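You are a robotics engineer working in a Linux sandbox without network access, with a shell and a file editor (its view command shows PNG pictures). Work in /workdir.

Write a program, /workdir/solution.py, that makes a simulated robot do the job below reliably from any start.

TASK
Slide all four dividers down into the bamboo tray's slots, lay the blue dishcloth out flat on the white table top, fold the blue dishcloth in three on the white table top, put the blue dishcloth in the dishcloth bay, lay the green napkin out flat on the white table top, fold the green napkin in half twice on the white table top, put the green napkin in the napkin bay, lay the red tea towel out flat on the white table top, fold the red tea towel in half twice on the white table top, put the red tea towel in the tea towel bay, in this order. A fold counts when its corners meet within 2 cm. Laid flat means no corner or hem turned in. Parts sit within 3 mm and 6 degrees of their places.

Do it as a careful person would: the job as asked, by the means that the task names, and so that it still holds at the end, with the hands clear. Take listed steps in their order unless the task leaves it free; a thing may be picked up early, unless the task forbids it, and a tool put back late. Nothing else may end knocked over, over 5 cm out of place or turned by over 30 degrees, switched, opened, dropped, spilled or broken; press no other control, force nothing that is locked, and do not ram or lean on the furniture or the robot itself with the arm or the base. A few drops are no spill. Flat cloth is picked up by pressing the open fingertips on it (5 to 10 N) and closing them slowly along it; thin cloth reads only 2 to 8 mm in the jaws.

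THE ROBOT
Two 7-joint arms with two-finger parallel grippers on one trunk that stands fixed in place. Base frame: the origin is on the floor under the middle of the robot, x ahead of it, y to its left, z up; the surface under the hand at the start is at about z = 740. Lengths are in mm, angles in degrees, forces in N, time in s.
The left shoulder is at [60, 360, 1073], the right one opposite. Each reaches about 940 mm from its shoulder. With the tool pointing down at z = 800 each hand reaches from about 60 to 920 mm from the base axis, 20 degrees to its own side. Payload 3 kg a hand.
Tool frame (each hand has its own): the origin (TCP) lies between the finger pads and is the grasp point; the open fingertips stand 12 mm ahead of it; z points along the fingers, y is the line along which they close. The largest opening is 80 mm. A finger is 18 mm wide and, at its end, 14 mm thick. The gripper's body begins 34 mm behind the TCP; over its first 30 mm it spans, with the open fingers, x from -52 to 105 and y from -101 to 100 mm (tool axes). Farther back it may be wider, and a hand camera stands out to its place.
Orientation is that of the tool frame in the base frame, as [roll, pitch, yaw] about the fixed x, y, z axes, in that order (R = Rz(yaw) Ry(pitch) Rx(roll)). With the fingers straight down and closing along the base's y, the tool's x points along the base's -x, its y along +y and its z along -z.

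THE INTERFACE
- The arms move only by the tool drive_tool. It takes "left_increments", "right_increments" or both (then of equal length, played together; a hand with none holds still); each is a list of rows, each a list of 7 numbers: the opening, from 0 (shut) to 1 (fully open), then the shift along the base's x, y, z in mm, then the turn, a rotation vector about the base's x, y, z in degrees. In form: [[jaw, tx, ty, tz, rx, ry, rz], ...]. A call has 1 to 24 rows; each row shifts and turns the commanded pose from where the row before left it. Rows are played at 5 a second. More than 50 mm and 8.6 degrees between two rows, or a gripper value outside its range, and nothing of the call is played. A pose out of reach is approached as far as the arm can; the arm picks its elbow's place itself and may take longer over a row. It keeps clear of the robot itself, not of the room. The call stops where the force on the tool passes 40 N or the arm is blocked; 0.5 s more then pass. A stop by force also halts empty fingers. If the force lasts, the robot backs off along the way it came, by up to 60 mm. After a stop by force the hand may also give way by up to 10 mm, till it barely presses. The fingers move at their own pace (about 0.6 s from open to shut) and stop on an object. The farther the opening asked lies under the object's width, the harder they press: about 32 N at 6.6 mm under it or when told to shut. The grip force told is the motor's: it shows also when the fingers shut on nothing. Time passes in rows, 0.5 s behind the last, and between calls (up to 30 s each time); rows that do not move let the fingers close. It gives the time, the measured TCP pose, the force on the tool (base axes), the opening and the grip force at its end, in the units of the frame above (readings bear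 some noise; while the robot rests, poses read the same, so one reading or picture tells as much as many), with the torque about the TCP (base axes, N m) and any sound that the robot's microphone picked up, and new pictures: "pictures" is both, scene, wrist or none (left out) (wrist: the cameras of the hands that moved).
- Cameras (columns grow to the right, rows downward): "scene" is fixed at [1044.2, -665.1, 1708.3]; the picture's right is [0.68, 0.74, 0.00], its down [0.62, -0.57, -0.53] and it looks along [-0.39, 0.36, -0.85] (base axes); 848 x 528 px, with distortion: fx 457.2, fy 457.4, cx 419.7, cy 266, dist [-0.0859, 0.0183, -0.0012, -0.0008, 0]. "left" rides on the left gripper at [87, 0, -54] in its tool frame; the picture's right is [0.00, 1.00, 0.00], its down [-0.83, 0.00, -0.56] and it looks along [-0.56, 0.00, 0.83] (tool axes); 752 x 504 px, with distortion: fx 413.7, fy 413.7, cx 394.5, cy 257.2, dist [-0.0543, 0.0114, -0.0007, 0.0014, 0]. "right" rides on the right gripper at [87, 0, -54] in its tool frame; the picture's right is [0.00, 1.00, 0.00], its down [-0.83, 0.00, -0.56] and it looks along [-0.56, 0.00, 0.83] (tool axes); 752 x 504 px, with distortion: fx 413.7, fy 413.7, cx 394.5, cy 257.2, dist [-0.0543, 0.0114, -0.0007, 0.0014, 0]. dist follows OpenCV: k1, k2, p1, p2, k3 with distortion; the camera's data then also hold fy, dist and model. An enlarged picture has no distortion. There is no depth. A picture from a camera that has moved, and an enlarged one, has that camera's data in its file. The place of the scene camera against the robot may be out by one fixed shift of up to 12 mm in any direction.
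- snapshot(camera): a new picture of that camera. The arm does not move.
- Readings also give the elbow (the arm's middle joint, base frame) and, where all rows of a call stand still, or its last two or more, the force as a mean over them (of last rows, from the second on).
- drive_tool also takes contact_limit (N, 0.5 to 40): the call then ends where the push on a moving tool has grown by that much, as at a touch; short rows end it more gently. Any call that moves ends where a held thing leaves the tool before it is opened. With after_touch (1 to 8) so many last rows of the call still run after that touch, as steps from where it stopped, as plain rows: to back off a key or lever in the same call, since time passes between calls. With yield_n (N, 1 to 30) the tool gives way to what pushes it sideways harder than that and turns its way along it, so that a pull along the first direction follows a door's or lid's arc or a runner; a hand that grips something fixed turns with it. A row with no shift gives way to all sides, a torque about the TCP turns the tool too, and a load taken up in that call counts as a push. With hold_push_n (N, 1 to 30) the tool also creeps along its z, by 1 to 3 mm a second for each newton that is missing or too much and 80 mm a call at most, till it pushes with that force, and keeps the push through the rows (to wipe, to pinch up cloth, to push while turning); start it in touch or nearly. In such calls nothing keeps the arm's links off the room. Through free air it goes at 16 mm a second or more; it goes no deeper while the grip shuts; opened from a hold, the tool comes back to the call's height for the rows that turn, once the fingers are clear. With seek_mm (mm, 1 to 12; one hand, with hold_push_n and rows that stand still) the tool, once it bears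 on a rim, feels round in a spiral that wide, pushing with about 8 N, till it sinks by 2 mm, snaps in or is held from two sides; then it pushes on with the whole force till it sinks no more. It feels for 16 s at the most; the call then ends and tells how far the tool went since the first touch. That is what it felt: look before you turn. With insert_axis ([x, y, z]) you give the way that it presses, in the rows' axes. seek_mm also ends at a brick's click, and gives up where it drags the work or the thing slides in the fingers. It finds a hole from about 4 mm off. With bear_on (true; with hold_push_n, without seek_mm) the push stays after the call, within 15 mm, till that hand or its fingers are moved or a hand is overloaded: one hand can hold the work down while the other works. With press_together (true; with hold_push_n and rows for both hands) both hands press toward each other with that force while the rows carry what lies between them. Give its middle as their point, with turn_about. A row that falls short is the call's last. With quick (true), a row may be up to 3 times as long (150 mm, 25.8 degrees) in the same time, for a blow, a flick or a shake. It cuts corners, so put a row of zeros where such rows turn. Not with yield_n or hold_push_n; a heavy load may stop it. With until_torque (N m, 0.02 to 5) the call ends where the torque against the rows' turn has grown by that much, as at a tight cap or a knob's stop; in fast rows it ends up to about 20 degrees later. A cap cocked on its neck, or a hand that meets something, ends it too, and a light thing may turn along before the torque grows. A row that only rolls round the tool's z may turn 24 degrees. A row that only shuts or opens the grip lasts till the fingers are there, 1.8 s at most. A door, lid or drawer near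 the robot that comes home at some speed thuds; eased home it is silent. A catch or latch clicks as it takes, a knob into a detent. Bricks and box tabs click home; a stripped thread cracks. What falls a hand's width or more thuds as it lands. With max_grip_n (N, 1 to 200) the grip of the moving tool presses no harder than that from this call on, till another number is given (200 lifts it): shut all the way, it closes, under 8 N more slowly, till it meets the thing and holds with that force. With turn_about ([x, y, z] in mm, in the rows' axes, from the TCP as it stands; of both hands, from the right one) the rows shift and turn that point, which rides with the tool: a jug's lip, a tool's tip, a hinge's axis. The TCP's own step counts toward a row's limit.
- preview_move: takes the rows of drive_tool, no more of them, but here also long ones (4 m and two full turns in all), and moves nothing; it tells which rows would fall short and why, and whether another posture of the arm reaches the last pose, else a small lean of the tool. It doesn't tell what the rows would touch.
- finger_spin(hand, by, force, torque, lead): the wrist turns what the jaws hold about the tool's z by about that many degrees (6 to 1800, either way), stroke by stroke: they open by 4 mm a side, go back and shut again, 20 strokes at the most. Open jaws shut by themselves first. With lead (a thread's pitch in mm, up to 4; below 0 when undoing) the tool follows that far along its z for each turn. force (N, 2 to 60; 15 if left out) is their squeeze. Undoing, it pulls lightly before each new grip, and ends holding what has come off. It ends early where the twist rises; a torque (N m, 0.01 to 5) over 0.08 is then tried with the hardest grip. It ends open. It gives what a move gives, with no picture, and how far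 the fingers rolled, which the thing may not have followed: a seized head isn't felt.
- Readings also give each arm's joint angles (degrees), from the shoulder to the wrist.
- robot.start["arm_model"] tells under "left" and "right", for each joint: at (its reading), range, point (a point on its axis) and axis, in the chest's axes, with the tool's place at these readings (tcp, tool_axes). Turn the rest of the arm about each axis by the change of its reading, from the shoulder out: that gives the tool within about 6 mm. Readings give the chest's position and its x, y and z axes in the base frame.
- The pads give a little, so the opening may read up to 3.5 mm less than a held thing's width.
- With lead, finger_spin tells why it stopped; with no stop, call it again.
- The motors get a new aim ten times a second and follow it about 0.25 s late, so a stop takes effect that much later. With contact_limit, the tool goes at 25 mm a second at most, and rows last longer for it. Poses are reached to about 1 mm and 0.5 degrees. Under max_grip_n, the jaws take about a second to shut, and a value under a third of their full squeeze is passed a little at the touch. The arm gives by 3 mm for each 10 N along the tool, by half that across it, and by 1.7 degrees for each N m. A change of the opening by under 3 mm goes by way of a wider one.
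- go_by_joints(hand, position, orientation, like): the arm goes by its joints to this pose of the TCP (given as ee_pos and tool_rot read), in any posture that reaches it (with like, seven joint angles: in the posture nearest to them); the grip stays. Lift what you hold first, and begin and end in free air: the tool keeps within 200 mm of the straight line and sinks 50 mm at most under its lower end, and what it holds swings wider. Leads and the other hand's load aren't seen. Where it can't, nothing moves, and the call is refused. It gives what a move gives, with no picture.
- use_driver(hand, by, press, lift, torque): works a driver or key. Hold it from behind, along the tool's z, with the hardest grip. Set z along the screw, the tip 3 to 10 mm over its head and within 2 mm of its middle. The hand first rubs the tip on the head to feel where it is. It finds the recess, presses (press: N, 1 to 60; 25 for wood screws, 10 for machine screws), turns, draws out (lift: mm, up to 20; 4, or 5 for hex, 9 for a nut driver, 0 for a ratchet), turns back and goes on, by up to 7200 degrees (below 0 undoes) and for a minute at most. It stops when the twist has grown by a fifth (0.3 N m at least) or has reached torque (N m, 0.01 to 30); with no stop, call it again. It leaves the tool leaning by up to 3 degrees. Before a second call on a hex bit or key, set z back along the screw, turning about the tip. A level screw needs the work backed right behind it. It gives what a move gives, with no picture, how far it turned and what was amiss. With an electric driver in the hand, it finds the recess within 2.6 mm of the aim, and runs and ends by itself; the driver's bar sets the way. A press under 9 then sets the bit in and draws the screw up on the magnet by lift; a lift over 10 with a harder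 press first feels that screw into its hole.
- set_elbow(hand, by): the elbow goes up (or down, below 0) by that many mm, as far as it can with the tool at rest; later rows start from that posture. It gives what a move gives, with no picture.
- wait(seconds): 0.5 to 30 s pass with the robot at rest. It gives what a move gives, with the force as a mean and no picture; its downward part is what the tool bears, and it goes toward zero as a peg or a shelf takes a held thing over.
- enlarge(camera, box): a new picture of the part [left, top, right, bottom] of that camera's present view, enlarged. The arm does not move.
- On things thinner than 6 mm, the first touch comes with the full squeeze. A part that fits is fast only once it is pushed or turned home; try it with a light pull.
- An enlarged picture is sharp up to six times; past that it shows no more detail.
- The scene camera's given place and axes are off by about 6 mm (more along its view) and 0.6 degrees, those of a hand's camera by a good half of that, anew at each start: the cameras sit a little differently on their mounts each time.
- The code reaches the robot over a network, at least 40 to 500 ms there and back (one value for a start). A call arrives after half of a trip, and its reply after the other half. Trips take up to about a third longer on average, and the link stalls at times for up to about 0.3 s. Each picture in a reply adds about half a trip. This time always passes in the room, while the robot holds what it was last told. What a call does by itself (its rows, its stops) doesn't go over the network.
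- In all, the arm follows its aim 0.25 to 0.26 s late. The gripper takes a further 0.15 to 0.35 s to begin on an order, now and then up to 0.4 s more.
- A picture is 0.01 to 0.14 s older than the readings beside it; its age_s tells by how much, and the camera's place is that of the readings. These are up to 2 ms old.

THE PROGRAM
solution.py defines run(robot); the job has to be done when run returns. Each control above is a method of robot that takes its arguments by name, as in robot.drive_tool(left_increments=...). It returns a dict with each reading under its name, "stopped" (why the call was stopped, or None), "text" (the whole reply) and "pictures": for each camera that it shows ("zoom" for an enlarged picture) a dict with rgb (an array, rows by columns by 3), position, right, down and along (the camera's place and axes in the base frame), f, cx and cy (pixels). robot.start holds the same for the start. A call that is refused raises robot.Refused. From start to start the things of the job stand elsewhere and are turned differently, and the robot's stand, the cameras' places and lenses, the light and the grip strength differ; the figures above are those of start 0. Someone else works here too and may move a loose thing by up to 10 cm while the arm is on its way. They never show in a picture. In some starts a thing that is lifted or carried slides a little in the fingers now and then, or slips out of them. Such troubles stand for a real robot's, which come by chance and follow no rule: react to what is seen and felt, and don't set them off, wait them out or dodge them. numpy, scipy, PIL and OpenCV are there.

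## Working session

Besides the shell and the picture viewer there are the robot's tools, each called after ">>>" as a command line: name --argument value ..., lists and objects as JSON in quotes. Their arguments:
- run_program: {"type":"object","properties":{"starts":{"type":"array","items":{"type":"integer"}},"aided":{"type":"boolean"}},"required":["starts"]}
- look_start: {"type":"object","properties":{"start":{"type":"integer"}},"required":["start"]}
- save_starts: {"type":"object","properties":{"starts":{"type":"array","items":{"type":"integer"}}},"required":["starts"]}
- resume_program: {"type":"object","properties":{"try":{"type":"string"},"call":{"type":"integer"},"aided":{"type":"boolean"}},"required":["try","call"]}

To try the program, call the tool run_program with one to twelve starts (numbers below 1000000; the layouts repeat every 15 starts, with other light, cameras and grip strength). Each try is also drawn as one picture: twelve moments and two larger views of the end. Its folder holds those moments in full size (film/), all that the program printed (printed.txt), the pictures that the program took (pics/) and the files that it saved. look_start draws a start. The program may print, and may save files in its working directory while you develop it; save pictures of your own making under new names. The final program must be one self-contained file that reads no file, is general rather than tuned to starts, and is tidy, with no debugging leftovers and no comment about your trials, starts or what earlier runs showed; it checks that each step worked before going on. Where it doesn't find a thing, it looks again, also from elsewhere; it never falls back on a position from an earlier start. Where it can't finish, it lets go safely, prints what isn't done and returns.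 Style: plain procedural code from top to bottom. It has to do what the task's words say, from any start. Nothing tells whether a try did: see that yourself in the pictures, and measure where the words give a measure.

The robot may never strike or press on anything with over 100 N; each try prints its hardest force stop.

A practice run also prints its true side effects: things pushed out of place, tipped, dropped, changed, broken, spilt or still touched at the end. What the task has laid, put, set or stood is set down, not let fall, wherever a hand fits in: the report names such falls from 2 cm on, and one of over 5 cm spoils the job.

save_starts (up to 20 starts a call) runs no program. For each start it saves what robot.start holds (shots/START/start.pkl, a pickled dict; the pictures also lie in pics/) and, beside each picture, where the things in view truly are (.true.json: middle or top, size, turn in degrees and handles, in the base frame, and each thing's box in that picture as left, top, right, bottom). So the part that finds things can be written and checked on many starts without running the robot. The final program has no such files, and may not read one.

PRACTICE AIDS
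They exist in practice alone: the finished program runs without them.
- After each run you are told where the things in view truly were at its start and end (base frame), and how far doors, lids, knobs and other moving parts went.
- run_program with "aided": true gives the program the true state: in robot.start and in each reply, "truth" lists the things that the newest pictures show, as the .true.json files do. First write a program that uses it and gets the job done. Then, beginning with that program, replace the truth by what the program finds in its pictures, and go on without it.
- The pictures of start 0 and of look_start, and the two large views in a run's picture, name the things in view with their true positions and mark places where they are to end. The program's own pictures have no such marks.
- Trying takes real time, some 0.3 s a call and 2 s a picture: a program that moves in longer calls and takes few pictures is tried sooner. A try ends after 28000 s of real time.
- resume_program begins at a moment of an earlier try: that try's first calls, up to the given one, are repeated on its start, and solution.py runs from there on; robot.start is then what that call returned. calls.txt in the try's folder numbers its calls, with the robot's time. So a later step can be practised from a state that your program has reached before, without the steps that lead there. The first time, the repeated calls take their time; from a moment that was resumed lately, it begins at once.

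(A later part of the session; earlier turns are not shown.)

```bash
cd /workdir && ls -la . src && wc -l src/*.py && cat src/a_motion.py src/b_camera.py
```

```text
.:
total 200
drwxr-xr-x  10 agent agent 4096 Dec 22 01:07 .
drwxr-xr-x  22 root  root  4096 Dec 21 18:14 ..
drwxr-xr-x   2 agent agent 4096 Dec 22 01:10 __pycache__
-rw-r--r--   1 agent agent 1015 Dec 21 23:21 crop.py
-rw-r--r--   1 agent agent 8080 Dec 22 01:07 dev.py
-rw-r--r--   1 agent agent 1062 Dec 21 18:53 exp.py
-rw-r--r--   1 agent agent 5573 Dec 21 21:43 exp2.py
-rw-r--r--   1 agent agent 5982 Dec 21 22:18 exp3.py
-rw-r--r--   1 agent agent 7693 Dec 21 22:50 exp4.py
-rw-r--r--   1 agent agent 3554 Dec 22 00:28 exp5.py
-rw-r--r--   1 agent agent 2118 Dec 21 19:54 fake.py
-rw-r--r--   1 agent agent  803 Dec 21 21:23 fake2.py
-rw-r--r--   1 agent agent 2952 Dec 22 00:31 fake3.py
-rw-r--r--   1 agent agent 5688 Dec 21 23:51 head.py
-rwxr-xr-x   1 agent agent  292 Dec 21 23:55 last.sh
-rw-r--r--   1 agent agent 3653 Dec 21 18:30 lib0.py
-rw-r--r--   1 agent agent  747 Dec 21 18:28 mont.py
drwxr-xr-x   4 agent agent 4096 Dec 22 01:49 old
-rw-r--r--   1 agent agent 8214 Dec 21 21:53 old_f_handling.txt
drwxr-xr-x   2 agent agent 4096 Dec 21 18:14 pics
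-rw-r--r--   1 agent agent 1502 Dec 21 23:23 res1.py
-rw-r--r--   1 agent agent 1051 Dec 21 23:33 res2.py
-rw-r--r--   1 agent agent 1889 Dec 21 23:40 res3.py
-rw-r--r--   1 agent agent 1026 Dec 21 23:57 res4.py
-rw-r--r--   1 agent agent  741 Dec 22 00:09 res5.py
-rw-r--r--   1 agent agent  858 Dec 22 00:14 res6.py
-rw-r--r--   1 agent agent  385 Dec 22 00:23 res7.py
-rw-r--r--   1 agent agent 3993 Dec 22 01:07 res8.py
-rw-r--r--   1 agent agent  467 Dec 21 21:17 rounds.py
drwxr-xr-x 137 agent agent 4096 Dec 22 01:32 runs
drwxr-xr-x  17 agent agent 4096 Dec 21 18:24 shots
-rwxr-xr-x   1 agent agent  148 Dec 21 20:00 show.sh
-rw-r--r--   1 agent agent 3993 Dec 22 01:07 solution.py
drwxr-xr-x   2 agent agent 4096 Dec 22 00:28 src
drwxr-xr-x   3 agent agent 4096 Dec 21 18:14 start0
-rw-r--r--   1 agent agent 1376 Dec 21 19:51 t1.py
-rw-r--r--   1 agent agent 1126 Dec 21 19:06 t2.py
-rw-r--r--   1 agent agent  507 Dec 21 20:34 t3.py
-rw-r--r--   1 agent agent  713 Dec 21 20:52 t4.py
-rw-r--r--   1 agent agent  580 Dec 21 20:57 t5.py
-rw-r--r--   1 agent agent  776 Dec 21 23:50 t6.py
-rwxr-xr-x   1 agent agent   83 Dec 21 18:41 ti.sh
drwxr-xr-x  13 agent agent 4096 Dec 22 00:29 tmp

src:
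total 96
drwxr-xr-x  2 agent agent  4096 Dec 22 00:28 .
drwxr-xr-x 10 agent agent  4096 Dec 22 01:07 ..
-rw-r--r--  1 agent agent  7430 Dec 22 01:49 a_motion.py
-rw-r--r--  1 agent agent  4874 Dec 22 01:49 b_camera.py
-rw-r--r--  1 agent agent 12520 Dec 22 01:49 c_wood.py
-rw-r--r--  1 agent agent 18753 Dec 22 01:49 d_dividers.py
-rw-r--r--  1 agent agent  6671 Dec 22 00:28 e_outline.py
-rw-r--r--  1 agent agent 17657 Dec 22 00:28 f_handling.py
-rw-r--r--  1 agent agent  5205 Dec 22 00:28 g_flatten.py
  186 src/a_motion.py
  111 src/b_camera.py
  240 src/c_wood.py
  360 src/d_dividers.py
  126 src/e_outline.py
  337 src/f_handling.py
   90 src/g_flatten.py
 1450 total
import math

import cv2
import numpy as np
from scipy import ndimage, optimize
from scipy.spatial.transform import Rotation

# Lengths are in mm, angles in degrees, forces in N; places are in the robot's base frame.
HANDS = ("left", "right")
DOWN = np.diag([-1.0, 1.0, -1.0])
UP = np.array([0.0, 0.0, 1.0])
SHOULDER = {"left": np.array([60.0, 360.0, 1073.0]), "right": np.array([60.0, -360.0, 1073.0])}
CAMERA_IN_TOOL = np.array([87.0, 0.0, -54.0])
CAMERA_PITCH = 34.3
FINGERTIP = 12.0
TABLE = 740.0

state = {}


# ---------------------------------------------------------------- geometry

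def unit(v):
    return np.asarray(v, float) / max(np.linalg.norm(v), 1e-9)


def heading(angle):
    return np.array([math.cos(math.radians(angle)), math.sin(math.radians(angle)), 0.0])


def bearing(v):
    return math.degrees(math.atan2(v[1], v[0]))


def wrap(angle, period=360.0):
    return (angle + period / 2) % period - period / 2


def turn(axis, angle):
    return Rotation.from_rotvec(unit(axis) * angle, degrees=True).as_matrix()


def at(p, z):
    return np.array([p[0], p[1], z], float)


def tool(yaw, lean=0.0, toward=0.0):
    """Fingers down, turned by yaw, their tips then swung by lean toward the given bearing."""
    return turn(heading(toward - 90), lean) @ turn(UP, yaw) @ DOWN


def reach_margin(hand, p, R):
    """How much farther the arm could stretch at this tool pose."""
    flange = np.asarray(p) - 207 * R[:, 2] - SHOULDER[hand]
    along = flange @ R[:, 2]
    return 700 - math.hypot(along, np.linalg.norm(flange - along * R[:, 2]) - 88)


# ---------------------------------------------------------------- motion

def position(hand):
    return np.array(state["reply"][hand + "_ee_pos"], float)


def orientation(hand):
    return Rotation.from_euler("xyz", state["reply"][hand + "_tool_rot"], degrees=True).as_matrix()


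def opening(hand):
    return state["reply"][hand + "_grip_width"]


def aim(hand):
    return state["aim"][hand]


def take_reply(reply):
    """Keep the newest readings, and hold the tracked aim of each hand close to where it really is."""
    state["reply"] = reply
    for hand in HANDS:
        p, R, jaw = aim(hand)
        miss = position(hand) - p
        twist = Rotation.from_matrix(orientation(hand) @ R.T).as_rotvec()
        gain = 1.0 if np.linalg.norm(miss) > 2.5 or np.linalg.norm(twist) > 0.02 else 0.3
        state["aim"][hand] = (p + gain * miss, Rotation.from_rotvec(gain * twist).as_matrix() @ R, jaw)
    return reply


def way(hand, p=None, R=None, jaw=None, speed=240.0, rows=1):
    """A waypoint of one hand; what is left out stays as it is. jaw is the opening in mm."""
    return {hand: (p, R, jaw), "speed": speed, "rows": rows}


def both(*ways):
    """Waypoints of different hands, to be reached together."""
    joined = {key: value for w in ways for key, value in w.items()}
    return {**joined, "speed": min(w["speed"] for w in ways), "rows": max(w["rows"] for w in ways)}


def yaw_and_swing(hand, R):
    """An orientation as a turn about the vertical, within the wrist's range, followed by a swing of the fingers."""
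    quaternion = Rotation.from_matrix(R @ DOWN).as_quat()
    middle = 40.0 if hand == "right" else -40.0
    yaw = middle + wrap(2 * bearing(quaternion[[3, 2]]) - middle)
    return np.r_[yaw, Rotation.from_matrix(R @ tool(yaw).T).as_rotvec(degrees=True)]


def go(*ways, pictures=None, tries=3, **options):
    """Drive through the waypoints in as few calls as possible; a plain move that falls short is taken up again."""
    hands = [h for h in HANDS if any(h in w for w in ways)]
    quick = any(w["speed"] > 250 for w in ways)
    now = dict(state["aim"])
    steps = []
    for w in ways:
        legs, count = {}, w["rows"]
        for h in hands:
            goal = [now[h][i] if v is None else v for i, v in enumerate(w.get(h, (None,) * 3))]
            legs[h] = [np.r_[p, yaw_and_swing(h, R), jaw] for p, R, jaw in (now[h], goal)]
            change = legs[h][1] - legs[h][0]
            count = max(count, math.ceil(np.linalg.norm(change[:3]) * 5 / w["speed"] - 1e-6),
                        math.ceil(1.1 * np.linalg.norm(change[3:7]) / (8.0 * max(1.0, w["speed"] / 250))))
        for k in range(count):
            rows = {}
            for h, (first, last) in legs.items():
                v = first + (last - first) * (k + 1) / count
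                R = Rotation.from_rotvec(v[4:7], degrees=True).as_matrix() @ tool(v[3])
                spin = Rotation.from_matrix(R @ now[h][1].T).as_rotvec(degrees=True)
                rows[h] = [float(np.clip(v[7] / 80, 0, 1)), *map(float, v[:3] - now[h][0]), *map(float, spin)]
                now[h] = (v[:3], R, v[7])
            steps.append((rows, dict(now)))
    for first in range(0, len(steps), 24):
        part = steps[first:first + 24]
        arguments = {h + "_increments": [rows[h] for rows, _ in part] for h in hands}
        if pictures and first + 24 >= len(steps):
            arguments["pictures"] = pictures
        state["aim"] = {**state["aim"], **{h: part[-1][1][h] for h in hands}}
        reply = take_reply(state["robot"].drive_tool(**arguments, **options, **({"quick": True} if quick else {})))
        if reply["stopped"]:
            break
        misses = [max(np.linalg.norm(position(h) - aims[h][0]) for h in hands) for _, aims in part]
        if misses[-1] > 15 and tries > 1 and not options:
            note("short", np.round(misses), tries)
            rest = steps[first + int(np.argmin(misses)):]
            return go(*[both(*[way(h, *aims[h]) for h in hands]) for _, aims in rest], pictures=pictures, tries=tries - 1)
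    return reply


def begin(robot):
    state.update(robot=robot, reply=robot.start, aim={}, filled=[], mount={h: np.zeros(6) for h in HANDS})
    for hand in HANDS:
        shut = robot.start[hand + "_finger_force"] > 5
        state["aim"][hand] = (position(hand), orientation(hand), 0.0 if shut else min(opening(hand), 80.0))


def camera_pose(p, yaw, tilt=0.0):
    """The tool pose that puts a hand's camera at p, looking down; tilt swings its view toward yaw."""
    R = tool(yaw, tilt - CAMERA_PITCH, yaw)
    return np.asarray(p, float) - R @ CAMERA_IN_TOOL, R


def park(hand):
    side = 1 if hand == "left" else -1
    return way(hand, [420, 470 * side, 1050], tool(0), speed=450)


def unwind(hand):
    """Bring an arm whose shoulder has wound itself round back to its plain posture; the hand has to be in free air."""
    if abs(state["reply"][hand + "_joint angles"][2]) > 60:
        note("unwind", hand, state["reply"][hand + "_joint angles"])
        try:
            take_reply(state["robot"].go_by_joints(hand=hand, position=[630, 340 if hand == "left" else -340, 1010],
                                                   orientation=[180, 0, 180], like=[0, 10, 0, 115, 0, 55, 0]))
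        except state["robot"].Refused:
            pass


def viewpoint(hand, target, height, yaw, tilts=(0, 12, 24, 34)):
    """A tool pose in reach from which the camera has the target in view, as steeply as can be."""
    inward = unit(at(SHOULDER[hand] - at(target, 0), 0))
    for shift in range(0, 600, 20):
        for tilt in tilts:
            eye = at(target, TABLE + height) - heading(yaw) * height * math.tan(math.radians(tilt)) * 0.85
            p, R = camera_pose(eye + shift * inward, yaw, tilt)
            if reach_margin(hand, p, R) > 8:
                return p, R
    return p, R


# ---------------------------------------------------------------- cameras

def project(cam, points):
    """Pixel coordinates of points of the base frame."""
    d = np.asarray(points, float) - cam["position"]
    depth = np.maximum(d @ cam["along"], 1.0)
    x, y = np.clip(d @ cam["right"] / depth, -1.4, 1.4), np.clip(d @ cam["down"] / depth, -1.4, 1.4)
    if cam.get("dist") is not None:
        k1, k2, p1, p2, k3 = cam["dist"]
        r2 = x * x + y * y
        gain = 1 + r2 * (k1 + r2 * (k2 + r2 * k3))
        x, y = (x * gain + 2 * p1 * x * y + p2 * (r2 + 2 * x * x),
                y * gain + p1 * (r2 + 2 * y * y) + 2 * p2 * x * y)
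    return np.stack([cam["f"] * x + cam["cx"], cam.get("fy", cam["f"]) * y + cam["cy"]], -1)


def sample(image, pixels, outside=0):
    """Values of a picture at an array of pixel coordinates."""
    pixels = np.asarray(pixels, np.float32)
    grid = pixels.reshape(-1, pixels.shape[-2], 2)
    values = cv2.remap(image, grid, None, cv2.INTER_LINEAR, borderValue=(outside,) * 3)
    return values.reshape(pixels.shape[:-1] + image.shape[2:])


def plane_grid(box, z, step=1.0):
    """Points of a level plane; rows run along x and columns along y."""
    xs, ys = np.meshgrid(np.arange(box[0], box[1], step), np.arange(box[2], box[3], step), indexing="ij")
    return np.stack([xs, ys, np.full_like(xs, z, dtype=float)], -1)


def remounted(cam, mount):
    """The camera shifted and turned in its own axes by three lengths and three angles."""
    axes = np.column_stack([cam["right"], cam["down"], cam["along"]])
    turned = axes @ Rotation.from_rotvec(mount[3:], degrees=True).as_matrix()
    return {**cam, "position": cam["position"] + axes @ mount[:3],
            "right": turned[:, 0], "down": turned[:, 1], "along": turned[:, 2]}


def finger_mask(cam, gap):
    """The pixels of a hand's camera that its own fingers may cover."""
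    c, s = math.cos(math.radians(CAMERA_PITCH)), math.sin(math.radians(CAMERA_PITCH))
    own = {**cam, "position": CAMERA_IN_TOOL, "right": np.array([0.0, 1.0, 0.0]),
           "down": np.array([-c, 0.0, -s]), "along": np.array([-s, 0.0, c])}
    mask = np.zeros(cam["rgb"].shape[:2], np.uint8)
    for side in (-1, 1):
        corners = [(x, side * (gap / 2 + y), z) for x in (-12, 12)
                   for y, z in ((-4, 14), (17, 14), (-4, -10), (18, -3), (4, -30), (38, -30))]
        cv2.fillConvexPoly(mask, cv2.convexHull(np.int32(project(own, corners))), 1)
    return mask > 0


def make_view(cam, gap):
    """A hand's picture with the table's colour taken as white, and the pixels that can be trusted."""
    valid = ~finger_mask(cam, gap)
    rgb = cam["rgb"].astype(np.float32) + 4
    spread = np.log(rgb.max(2) / rgb.min(2))
    light = rgb.mean(2)
    pale = valid & (spread < 0.33) & (light > 0.6 * np.percentile(light[valid], 90)) & (rgb.max(2) < 250)
    white = np.median(rgb[pale], 0) if pale.sum() > 2000 else np.full(3, np.percentile(light, 90))
    colour = (rgb / white).astype(np.float32)
    logs = np.log(cv2.GaussianBlur(colour, (0, 0), 0.7))
    return {**cam, "colour": colour, "logs": logs, "valid": valid.astype(np.float32)}


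def view_of(hand):
    """The newest picture of a hand's camera, ready for measuring."""
    cam = remounted(state["reply"]["pictures"][hand], state["mount"][hand])
    return make_view(cam, opening(hand))


def look(hand, target, height, yaw, *others, tilts=(0, 12, 24, 34)):
    """Bring a hand's camera over the target and take a picture; others are waypoints of the other hand."""
    go(both(way(hand, *viewpoint(hand, target, height, yaw, tilts), 80, speed=450), *others), pictures="wrist")
    return view_of(hand)


def seen(view, points):
    return sample(view["valid"], project(view, points)) > 0.99


def hue_and_depth(logs):
    """The hue (0 is red, 45 orange, 90 yellow) and the depth of a colour, whatever the light on it."""
    red, yellow = logs[..., 0] - logs[..., 1], logs[..., 1] - logs[..., 2]
    return np.degrees(np.arctan2(yellow, red)), np.hypot(red, yellow)


def is_bamboo(logs):
    hue, depth = hue_and_depth(logs)
    return (hue > 47) & (hue < 80) & (depth > 0.3)


def is_walnut(logs, yellowest=44):
    hue, depth = hue_and_depth(logs)
    return (hue > 8) & (hue < yellowest) & (depth > 0.17)


def is_table(logs):
    return (np.ptp(logs, axis=-1) < 0.22) & (logs.mean(-1) > -1.1)


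def table_map(views, box, z, step, test):
    """Per point of a level plane, the share of the pictures showing it in which it passes the test; nan if none does."""
    grid = plane_grid(box, z, step)
    votes, count = 0.0, 0.0
    for view in views:
        pixels = project(view, grid)
        shown = sample(view["valid"], pixels) > 0.99
        votes, count = votes + shown * test(sample(view["logs"], pixels)), count + shown
    return np.where(count > 0, votes / np.maximum(count, 1), np.nan)
```

```bash
cd /workdir && cat src/e_outline.py src/f_handling.py
```

```text
# ---------------------------------------------------------------- seeing the cloths

# For each cloth: the range of its hue, the least depth of its colour, and its short and long side.
CLOTHS = {"blue dishcloth": {"hue": (-160, -100), "depth": 0.24, "sides": (250, 250), "leg": 12},
          "green napkin": {"hue": (105, 165), "depth": 0.2, "sides": (250, 250), "leg": 12},
          "red tea towel": {"hue": (-20, 20), "depth": 0.15, "sides": (260, 370), "leg": 24}}


def colour_test(name):
    def test(logs):
        hue, depth = hue_and_depth(logs)
        return (hue > CLOTHS[name]["hue"][0]) & (hue < CLOTHS[name]["hue"][1]) & (depth > CLOTHS[name]["depth"])
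    return test


def outline_of(view, name, z=TABLE + 2):
    """The cloth's outline, anticlockwise in steps of 1 mm, and for each point whether the picture is cut off there."""
    x, y = view["position"][:2]
    box = (state["edge"] - 90, 1160, max(y - 620, state["tray"][1] - 200), min(y + 620, state["tray"][1] + 1120))
    pixels = project(view, plane_grid(box, z))
    shown = sample(view["valid"], pixels) > 0.99
    mask = cv2.morphologyEx(np.uint8(colour_test(name)(sample(view["logs"], pixels)) & shown), cv2.MORPH_OPEN, np.ones((2, 2)))
    if name == "red tea towel":
        mask = cv2.morphologyEx(mask, cv2.MORPH_CLOSE, cv2.getStructuringElement(cv2.MORPH_ELLIPSE, (45, 45)))
    contours = cv2.findContours(mask, cv2.RETR_EXTERNAL, cv2.CHAIN_APPROX_NONE)[0]
    if not contours or max(map(cv2.contourArea, contours)) < 600:
        return None, None
    cells = max(contours, key=cv2.contourArea)[:, 0, ::-1]
    cut = cv2.erode(np.uint8(shown), np.ones((7, 7)), borderValue=0)[tuple(cells.T)] == 0
    points = ndimage.gaussian_filter1d(cells + [box[0] - 0.5, box[2] - 0.5], 1.0, axis=0, mode="wrap")
    run = np.r_[0, np.cumsum(np.linalg.norm(np.diff(points, axis=0), axis=1))]
    steps = np.arange(0, run[-1] + 0.5)
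    outline = np.column_stack([np.interp(steps, run, points[:, 0]), np.interp(steps, run, points[:, 1]), 0 * steps + z])
    return outline, np.interp(steps, run, cut) > 0


def area_of(outline):
    return cv2.contourArea(np.float32(outline[:, :2]))


def middle_of(outline):
    moments = cv2.moments(np.float32(outline[:, :2]))
    return np.array([moments["m10"] / moments["m00"], moments["m01"] / moments["m00"], TABLE])


def corners_of(outline, cut, span=12):
    """The outline's corners, those most like a true corner of the cloth first.

    Each has its tip, the bearing that leads from there into the cloth, its angle and its rating from 0 to 1."""
    def shifted(k):
        return np.roll(outline, -k, 0)

    ahead, behind = shifted(9) - outline, outline - shifted(-9)
    bend = np.degrees(np.arctan2(np.cross(behind, ahead)[:, 2], (ahead * behind).sum(1)))
    peaks = (bend == ndimage.maximum_filter1d(bend, 17, mode="wrap")) & (bend > 35)
    corners = []
    for i in np.flatnonzero(peaks & ~ndimage.maximum_filter1d(cut, 21, mode="wrap")):
        lines, straight = [], []
        for side in (1, -1):
            leg = outline.take(i + side * np.arange(3, 60), 0, mode="wrap")
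            start, direction = leg[:span].mean(0), unit(leg[span - 3:span + 1].mean(0) - leg[:4].mean(0))
            astray = np.abs(np.cross(leg - start, direction)[:, 2]) > span / 12 + 0.12 * np.arange(len(leg))
            lines.append((start, direction))
            straight.append(3 + np.r_[astray, True].argmax())
        (a, u), (b, v) = lines
        angle = (bearing(v) - bearing(u)) % 360
        if 10 < angle < 150:
            tip = a + u * np.cross(b - a, v)[2] / np.cross(u, v)[2]
            blunt = np.linalg.norm(outline - tip, axis=1).min() * math.sin(math.radians(angle / 2)) / 0.7
            rating = (math.exp(-((angle - 88) / (45 if angle < 88 else 25)) ** 2) * math.exp(-(max(blunt - span / 10, 0) / 1.8) ** 2)
                      * min(1, min(straight) / 28) * min(1, 0.4 + sum(straight) / 150))
            corners.append({"tip": outline[i], "index": i, "inward": bearing(u) + angle / 2, "angle": angle, "rating": rating})
    return sorted(corners, key=lambda c: -c["rating"])


def covers(outline, points):
    """Whether each point lies within the outline."""
    origin = outline[:, :2].min(0) - 2
    mask = np.zeros(np.int32(np.ptp(outline[:, :2], axis=0) + 5), np.uint8)
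    cv2.fillPoly(mask, [np.int32(outline[:, 1::-1] - origin[::-1] + 0.5)], 1)
    cells = np.clip(np.int32(np.asarray(points)[..., :2] - origin + 0.5), 0, np.array(mask.shape) - 1)
    return mask[cells[..., 0], cells[..., 1]] > 0


def quadrangle_of(outline):
    """The corners (near right, far right, far left, near left) in which the outline's four sides would meet."""
    box = np.array([at(p, outline[0, 2]) for p in cv2.boxPoints(cv2.minAreaRect(np.float32(outline[:, :2])))])
    box = box[np.argsort([bearing(p - box.mean(0)) for p in box])]
    box = np.roll(box, -np.argmin(box[:, 0] + box[:, 1]), 0)
    for _ in range(2):
        sides = np.roll(box, -1, 0) - box
        lengths = np.linalg.norm(sides, axis=1)
        along = ((outline[:, None] - box) * sides).sum(2) / lengths ** 2
        nearest = np.abs(np.cross(outline[:, None] - box, sides)[..., 2] / lengths).argmin(1)
        lines = []
        for k in range(4):
            points = outline[(nearest == k) & (np.abs(along[:, k] - 0.5) < 0.44), :2]
            if len(points) < 10:
                return box
            line = cv2.fitLine(np.float32(points), cv2.DIST_HUBER, 1.5, 0.01, 0.01).ravel()
            lines.append((at(line[2:], outline[0, 2]), at(line[:2], 0)))
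        crossings = [(a, u, b, v, np.cross(u, v)[2]) for (a, u), (b, v) in zip(lines[-1:] + lines[:-1], lines)]
        if min(abs(c[4]) for c in crossings) < 0.5:
            return box
        box = np.array([a + u * np.cross(b - a, v)[2] / sine for a, u, b, v, sine in crossings])
    return box


def side_lengths(corners):
    """The lengths of the right, far, left and near side."""
    return np.linalg.norm(np.roll(corners, -1, 0) - corners, axis=1)


def departure(outline, corners):
    """How far the outline strays from the quadrangle, and the quadrangle's corners from the outline."""
    polygon = np.float32(corners[:, :2])
    astray = max(abs(cv2.pointPolygonTest(polygon, tuple(map(float, p[:2])), True)) for p in outline[::3])
    return astray, max(np.linalg.norm(outline - c, axis=1).min() for c in corners)


def seen_along(corners, direction):
    """The same corners, beginning with the side that runs most nearly along this bearing."""
    sides = np.roll(corners, -1, 0) - corners
    return np.roll(corners, -np.argmax(sides @ heading(direction) / side_lengths(corners)), 0)


# ---------------------------------------------------------------- handling cloth

SIDE = {"left": 1, "right": -1}
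OTHER = {"left": "right", "right": "left"}
TOUCH = TABLE + FINGERTIP + 3.0
OVERLAP = 7.0


def reaching(hand, p, R):
    """The orientation R, leaning out no more than it must for the hand to reach p."""
    axis = heading(bearing(np.asarray(p) - SHOULDER[hand]) - 90)
    leans = np.arange(0, 71, 2.0)
    margins = [reach_margin(hand, p, turn(axis, lean) @ R) for lean in leans]
    return turn(axis, leans[np.argmax(np.minimum(margins, 8))]) @ R


def carry(hand, p, R, **pace):
    return way(hand, p, reaching(hand, p, R), **pace)


def nearer_hand(p):
    return "left" if p[1] > 0 else "right"


def has_cloth(hand):
    bite = state["bite"]
    return aim(hand)[2] < bite + 0.1 and opening(hand) < 40 and (bite > 0 or opening(hand) > 0.9)


def see_cloth(name, near, height=480):
    """Look down on a cloth till all of it shows. Gives the picture, its outline and where that is cut off."""
    for _ in range(3):
        hand = nearer_hand(near)
        view = look(hand, near - [0.15 * height, 0, 0], height, -180 * SIDE[hand], park(OTHER[hand]))
        outline, cut = outline_of(view, name)
        if outline is None or not cut.any():
            break
        near, height = at((outline.min(0) + outline.max(0)) / 2, TABLE), height + 40
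    return view, outline, cut


def hem_orientations(axis, span, turns=(0, 0)):
    """How both hands stand at a hem that runs from the right one to the left one; they lean apart where they come close."""
    room = np.interp(wrap(axis - 90) + 90, [0, 45, 90, 135, 180], [255, 175, 175, 195, 285])
    lean = np.clip((room - span * heading(np.mean(turns))[0]) / 6, 0, 17)
    yaws = {hand: axis - 90 - 90 * SIDE[hand] + t for hand, t in zip(HANDS, turns)}
    return {hand: tool(yaw, lean * (1 - 0.3 * SIDE[hand] * heading(axis + np.mean(turns))[0]), yaw) for hand, yaw in yaws.items()}


def over(spot, R, height=0.0):
    """Where the TCP is when the fingertips' lowest edge stands this high over cloth at the spot."""
    edge = FINGERTIP * R[:, 2] - 9 * R[:, 0] * np.clip(R[2, 0] * 8, -1, 1)
    return at(spot, TABLE + 3 + height) - edge


def press_on(poses, gaps, force):
    """Set the fingertips down on the cloth; poses gives each hand's spot and orientation."""
    for hand in poses:
        unwind(hand)
    go(both(*[carry(hand, over(spot, R, 80), R, jaw=gaps[hand], speed=450) for hand, (spot, R) in poses.items()],
            *[park(hand) for hand in HANDS if hand not in poses]))
    go(both(*[way(hand, over(spot, R, 28), R, speed=140) for hand, (spot, R) in poses.items()]),
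       both(*[way(hand, over(spot, R, 6), speed=60) for hand, (spot, R) in poses.items()]))
    for _ in range(3):
        go(both(*[way(hand, rows=5) for hand in poses]), hold_push_n=force, pictures="wrist" if state.get("film") else None)
        if all(state["reply"][hand + "_force"][2] > force / 3 for hand in poses):
            break


def pinch(poses, gaps):
    """Press the open fingertips on the cloth and close them slowly along it."""
    press_on(poses, gaps, state["press"])
    before = [(position(h)[2], state["reply"][h + "_force"][2]) for h in poses]
    t0 = state["reply"]["time"]
    for n in range(3):
        if not go(both(*[way(hand, jaw=state["bite"], rows=3) for hand in poses]), hold_push_n=state["press"], pictures="wrist" if state.get("film") else None)["stopped"]:
            break
    print("pinch", list(gaps.values()), n, np.array(before).ravel(), np.array([(position(h)[2], state["reply"][h + "_force"][2], opening(h), state["reply"][h + "_finger_force"]) for h in poses]).ravel(), round(state["reply"]["time"] - t0, 1))
    return all(has_cloth(hand) for hand in poses)


def rise(hands):
    go(both(*[carry(hand, aim(hand)[0] + 70 * UP, aim(hand)[1], speed=200) for hand in hands]), pictures="wrist" if state.get("film") else None)


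def drop_pinch(gaps):
    go(both(*[way(hand, jaw=gap) for hand, gap in gaps.items()]))
    rise(gaps)


def release(outward, gaps):
    """Undo a pinch: the finger on the cloth's side stays where it is while the other one opens toward the bearing."""
    shifts = {hand: aim(hand)[1][:, 1] * (aim(hand)[1][:, 1] @ heading(outward[hand])) * gap / 2 for hand, gap in gaps.items()}
    go(both(*[way(hand, aim(hand)[0] + at(shifts[hand], 0), jaw=gap, rows=5) for hand, gap in gaps.items()]),
       both(*[way(hand, rows=2) for hand in gaps]))
    if state["reply"]["stopped"]:
        go(both(*[way(hand, jaw=gap) for hand, gap in gaps.items()]))
    rise(gaps)


def spot_at(outline, tip, inward, gap):
    """The place for a pinch along this bearing with both fingers on the cloth and the outer one nearest to a tip."""
    grid = plane_grid((tip[0] - 80, tip[0] + 80, tip[1] - 80, tip[1] + 80), tip[2], 2.0).reshape(-1, 3)
    u, v = heading(inward), heading(inward + 90)
    pads = [along * u + across * v for along in (-gap / 2 - OVERLAP + 2, 0, gap / 2 + 7) for across in (-5, 5)]
    fits = covers(outline, grid[:, None] + np.array(pads)).all(1) & (grid[:, 0] > state["edge"] + 12 + gap / 2 * abs(u[0]))
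    miss = np.linalg.norm(grid - gap / 2 * u - tip, axis=1) + 1000 * ~fits
    return grid[miss.argmin()], miss.min()


def single_yaw(hand, inward):
    """The yaw at which a hand closes along this bearing, with its wrist near the middle of its range."""
    return -70 * SIDE[hand] + wrap(inward - 90 + 70 * SIDE[hand], 180)


def move_heap(outline, goal):
    """Take a crumpled cloth by its middle and draw it to the goal."""
    inner = outline[outline[:, 0] > state["edge"] + 20]
    spot = middle_of(outline if len(inner) < 20 else inner)
    hand = nearer_hand(spot + goal - [0, 0, 0])
    yaw = bearing(spot - SHOULDER[hand])
    R = reaching(hand, at(spot, TOUCH + 30), tool(yaw + 180 * (hand == "right") - 180 * (hand == "left")))
    if pinch({hand: (spot, R)}, {hand: 70}) or opening(hand) > 1:
        go(carry(hand, at(spot, TABLE + 170), R), carry(hand, at(goal, TABLE + 170), R), carry(hand, at(goal, TOUCH + 25), R, speed=150))
    drop_pinch({hand: 70})


def hang_and_draw(name, outline, corner, y, gap):
    """Let the cloth hang from one corner, and draw it out over the table so that its other corners show."""
    hand = max(HANDS, key=lambda h: reach_margin(h, corner["tip"], DOWN))
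    side, length = SIDE[hand], math.hypot(*CLOTHS[name]["sides"]) - gap
    spot, _ = spot_at(outline, corner["tip"], corner["inward"], gap)
    yaw = single_yaw(hand, corner["inward"])
    if not pinch({hand: (spot, tool(yaw))}, {hand: gap}):
        return drop_pinch({hand: gap})
    inward = 45 * side
    turned = tool(yaw + wrap(inward - corner["inward"]))
    if abs(yaw + wrap(inward - corner["inward"]) + 40 * side) > 150:
        turned = tool(single_yaw(hand, inward))
    end = np.array([state["edge"] + 70, y - side * 90, TOUCH + 6])
    start = at(end + (length + 90) * heading(inward), TABLE + length + 40)
    go(carry(hand, at(spot, TABLE + 200), tool(yaw)), carry(hand, start, turned, speed=200), way(hand, rows=4))
    print("hung", opening(hand), state["reply"]["stopped"])
    if has_cloth(hand):
        go(carry(hand, end + 50 * heading(inward) + 30 * UP, turned), carry(hand, end - 4 * heading(inward) + 24 * UP, turned, speed=150), carry(hand, end, turned, speed=80))
        release({hand: inward + 180}, {hand: gap})
        return end
    drop_pinch({hand: gap})


def corner_grip(outline, right, left, facing, gap):
    """Spots near two corners and the turns of the hands there, such that they stay clear of each other; and a rating."""
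    axis = bearing(left - right)
    choices = [[(t, *spot_at(outline, tip, axis - 90 * facing + t, gap)) for t in (0, -25, 25, -50, 50)] for tip in (left, right)]

    def cost(choice):
        bulk = sum(max(55, 100 * abs(heading(t)[1]) + 20 * heading(t)[0]) for t, _, _ in choice)
        squeeze = max(bulk + 25 - np.linalg.norm(choice[0][1] - choice[1][1]), 0)
        return 10 * squeeze + sum(miss + abs(t) / 6 for t, _, miss in choice)

    best = min(((a, b) for a in choices[0] for b in choices[1]), key=cost)
    spots = [spot for _, spot, _ in best]
    return spots, [t + wrap(axis - bearing(spots[0] - spots[1])) for t, _, _ in best], cost(best)


def take_hem(spots, turns, gaps, facing, taken):
    """Pinch with both hands, at the left and the right spot. Gives what is held, or None.

    facing is 1 where the cloth lies beyond the hem and -1 where it lies nearer; taken is the length in the fingers."""
    hem = {"span": np.linalg.norm(spots[0] - spots[1]), "turns": turns, "gaps": dict(zip(HANDS, gaps)), "facing": facing,
           "taken": taken, "middle": at((spots[0] + spots[1]) / 2, TABLE), "axis": bearing(spots[0] - spots[1])}
    orientations = hem_orientations(hem["axis"], hem["span"], turns)
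    if pinch({hand: (spot, orientations[hand]) for hand, spot in zip(HANDS, spots)}, hem["gaps"]):
        return hem
    return drop_pinch(hem["gaps"])


def hold(hem, middle, height, axis, **pace):
    """The waypoint at which the held hem lies along this axis, this high over the place of its middle."""
    orientations = hem_orientations(axis, hem["span"], hem["turns"])
    return both(*[carry(hand, over(middle + SIDE[hand] * hem["span"] / 2 * heading(axis), R, height), R, **pace)
                  for hand, R in orientations.items()])


def still_held():
    return all(map(has_cloth, HANDS))


def let_go_of_hem(hem, axis):
    release({hand: axis + 90 * hem["facing"] - 45 * hem["facing"] * SIDE[hand] * (abs(t) > 30)
             for hand, t in zip(HANDS, hem["turns"])}, hem["gaps"])


def give_up_hem(hem):
    """Lower what is still held to the table and let it go."""
    print("give up", [opening(h) for h in HANDS], state["reply"]["stopped"])
    middle = (position("left") + position("right")) / 2
    hem["span"] = max(hem["span"], 200)
    go(hold(hem, at([max(middle[0] - 150, state["edge"] + 110), middle[1]], TABLE), 30, 90))
    drop_pinch(hem["gaps"])


def stretch_and_lay(name, hem, y):
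    """Lift the cloth by the held corners, pull the hem between them straight, and draw the cloth out over the table.

    A near hem is let go at the table's edge, where it falls open."""
    short, long = CLOTHS[name]["sides"]
    facing = hem["facing"]
    top, middle = long - hem["taken"] + 25, np.array([740 if facing > 0 else 580, y, TABLE])
    hem["span"] -= 4
    go(hold(hem, hem["middle"], 110, hem["axis"]), hold(hem, middle, top, 90), hold(hem, middle, top, 90, rows=2))
    taut = False
    if still_held():
        before, first = position("left") - position("right"), hem["span"]
        taut = go(both(*[way(hand, aim(hand)[0] + SIDE[hand] * (long + 40 - hem["span"]) / 2 * heading(90), speed=25) for hand in HANDS]),
                  contact_limit=1.6 if state["bite"] else 2.5)["stopped"]
        hem["span"] += (position("left") - position("right") - before)[1] - 8
        print("stretched", round(first), round(hem["span"]), [(opening(h), state["reply"][h + "_finger_force"], state["reply"][h + "_force"][1]) for h in HANDS], (taut or "")[:60])
    if not still_held():
        return give_up_hem(hem)
    free = (short if hem["span"] > short + 20 else long) - hem["taken"]
    end = np.array([state["edge"] + (10 if facing > 0 else min(95 + free, 390)), y, TABLE])
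    start = np.array([min(end[0] + free + 85, 880) if facing > 0 else state["edge"] + 50, y, TABLE])
    go(hold(hem, middle, free + 25, 90), hold(hem, start, free + 12, 90, speed=150), hold(hem, start, free + 12, 90, rows=3),
       hold(hem, end + [50 * facing, 0, 0], 35, 90, speed=200), hold(hem, end - [4 * facing, 0, 0], 28, 90, speed=150), hold(hem, end, 4, 90, speed=80))
    print("laid", [opening(h) for h in HANDS], state["reply"]["stopped"])
    if not still_held():
        return give_up_hem(hem)
    let_go_of_hem(hem, 90)
    return True


def draw_smooth(right, left, facing, distance):
    """Press the shut fingers on two corners and draw the cloth along by them, which rolls out what lies behind."""
    axis, along = bearing(left - right), unit(left - right)
    inward = heading(axis - 90 * facing)
    orientations = hem_orientations(axis, np.linalg.norm(left - right) - 30)
    poses = {hand: (tip + 20 * inward - SIDE[hand] * 14 * along, orientations[hand]) for hand, tip in zip(HANDS, (left, right))}
    press_on({hand: (spot, reaching(hand, over(spot - max(-facing, 0) * distance * inward, R), R)) for hand, (spot, R) in poses.items()}, dict.fromkeys(HANDS, 4), 4)
    go(both(*[way(hand, aim(hand)[0] - distance * inward + SIDE[hand] * 2 * along, speed=60) for hand in HANDS]), hold_push_n=4)
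    print("drawn", [(position(h)[2], state["reply"][h + "_force"]) for h in HANDS], state["reply"]["stopped"])
    rise(HANDS)


def take_side(right, left, facing, styles):
    """Take a straight side of a flat or folded cloth at its two corners; styles tells how for the left and the right one."""
    axis = bearing(left - right)
    inward, spots, turns, gaps = heading(axis - 90 * facing), [], [], []
    for hand, tip, (style, depth, gap) in zip(HANDS, (left, right), styles):
        diagonal = unit(inward - SIDE[hand] * heading(axis))
        spots.append(tip + depth * inward - 11 * SIDE[hand] * heading(axis) if style == "hem" else tip + depth * diagonal)
        turns.append({"hem": 0, "astride": 45, "diagonal": -45}[style] * facing * SIDE[hand])
        gaps.append(gap)
    taken = np.mean([depth + gap / 2 if style == "hem" else 0.7 * (depth + (9 if style == "astride" else gap / 2)) for style, depth, gap in styles])
    turns = [t + wrap(axis - bearing(spots[0] - spots[1])) for t in turns]
    hem = take_hem(spots, turns, gaps, facing, taken)
    if hem:
        hem["tips"] = {hand: [(tip - spot) @ heading(hem["axis"]), (tip - spot) @ heading(hem["axis"] - 90)] for hand, tip, spot in zip(HANDS, (left, right), spots)}
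    return hem


def take_across(corners, share, gap):
    """Pinch a flat cloth at its left and right side, this share of the way from its near side to its far one."""
    right, left = corners[0] + share * (corners[1] - corners[0]), corners[3] + share * (corners[2] - corners[3])
    along = unit(left - right)
    return take_hem([left - 11 * along, right + 11 * along], (0, 0), (gap, gap), 1, gap / 2)


def fold_by_the_middle(hem, length, end, axis):
    """Lift the cloth by its middle line till both halves hang, and draw them down on the table, crease first."""
    free, u = length / 2 - hem["taken"], heading(axis - 90 * hem["facing"])
    hem["span"] -= 2

    def place(s, height, **pace):
        return hold(hem, end + s * u, height, axis, **pace)

    go(hold(hem, hem["middle"], free + 25, hem["axis"], speed=120), place(free + 45, free + 25, speed=150), place(free + 45, free + 15, rows=4))
    state["watch"]("lifted")
    if still_held():
        go(place(free + 20, free - 10, speed=120), place(40, 25, speed=120), place(0, 7, speed=100))
    if not still_held():
        return give_up_hem(hem)
    let_go_of_hem(hem, axis)
    return True


def fold_in_three(hem, length):
    """Carry the line a third of the way in over to the far hem, so that the cloth lies in three layers."""
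    u, radius = heading(hem["axis"] - 90), length / 3 - hem["taken"]
    hem["span"] -= 2
    hem["facing"] = -1

    def place(s, height, **pace):
        return hold(hem, hem["middle"] + (length / 3 + s) * u, height, hem["axis"], **pace)

    go(place(-length / 3 + 15, 18, speed=80), place(-0.4 * radius, 0.7 * radius, speed=80), place(0.3 * radius, 0.75 * radius, speed=80),
       place(0.75 * radius, 0.5 * radius, speed=80), place(radius - 3, state["drop"] + 8, speed=80))
    if not still_held():
        return give_up_hem(hem)
    let_go_of_hem(hem, hem["axis"])


def carry_by_corner(corners, k, depth, centre, along, floor):
    """Take a folded cloth astride its corner k and lay it down round the centre, its long sides along the bearing."""
    tip, hand = corners[k], "right"
    legs = [corners[(k + 1) % 4] - tip, corners[k - 1] - tip]
    inward = bearing(unit(legs[0]) + unit(legs[1]))
    spot, diagonal, gap = tip + depth * heading(inward), corners[k - 2] - tip, min(2 * depth + 26, 80)
    lengths = np.linalg.norm(legs, axis=1)
    period = 90 if np.ptp(lengths) < 30 else 180
    least = wrap(along - bearing(legs[lengths.argmax()]), period)

    def cost(choice):
        yaw, spin = choice
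        return max(abs(yaw - 60), abs(yaw + spin - 60)) + 200 * (heading(bearing(diagonal) + spin)[0] < 0)

    yaw, spin = min(((wrap(inward + flip - 60) + 60, least + n * period) for flip in (0, 180) for n in range(-2, 3)), key=cost)
    if not pinch({hand: (spot, tool(yaw))}, {hand: gap}):
        return drop_pinch({hand: gap})
    turned = turn(UP, spin)
    end, u = at(centre + turned @ (spot - corners.mean(0)), TABLE), turned @ unit(corners[k - 2] - spot)
    free, R = np.linalg.norm(corners[k - 2] - spot), tool(yaw + spin)

    def place(s, height, **pace):
        return carry(hand, over(end + s * u, R, floor - TABLE + height), R, **pace)

    go(carry(hand, over(spot + 0.3 * (corners[k - 2] - spot), tool(yaw), 0.75 * free), tool(yaw), speed=120),
       carry(hand, over(spot + 0.5 * (corners[k - 2] - spot), tool(yaw), free + 70), tool(yaw), speed=120),
       place(0.8 * free, free + 70, speed=200), place(0.8 * free, free + 70, rows=2))
    state["watch"]("hung")
    if has_cloth(hand):
        go(place(0.8 * free, free - 5, speed=120), place(0.4 * free, free / 2, speed=100))
        state["watch"]("half")
        go(place(25, 25, speed=100), place(0, 6, speed=80))
    drop_pinch({hand: 34})
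```

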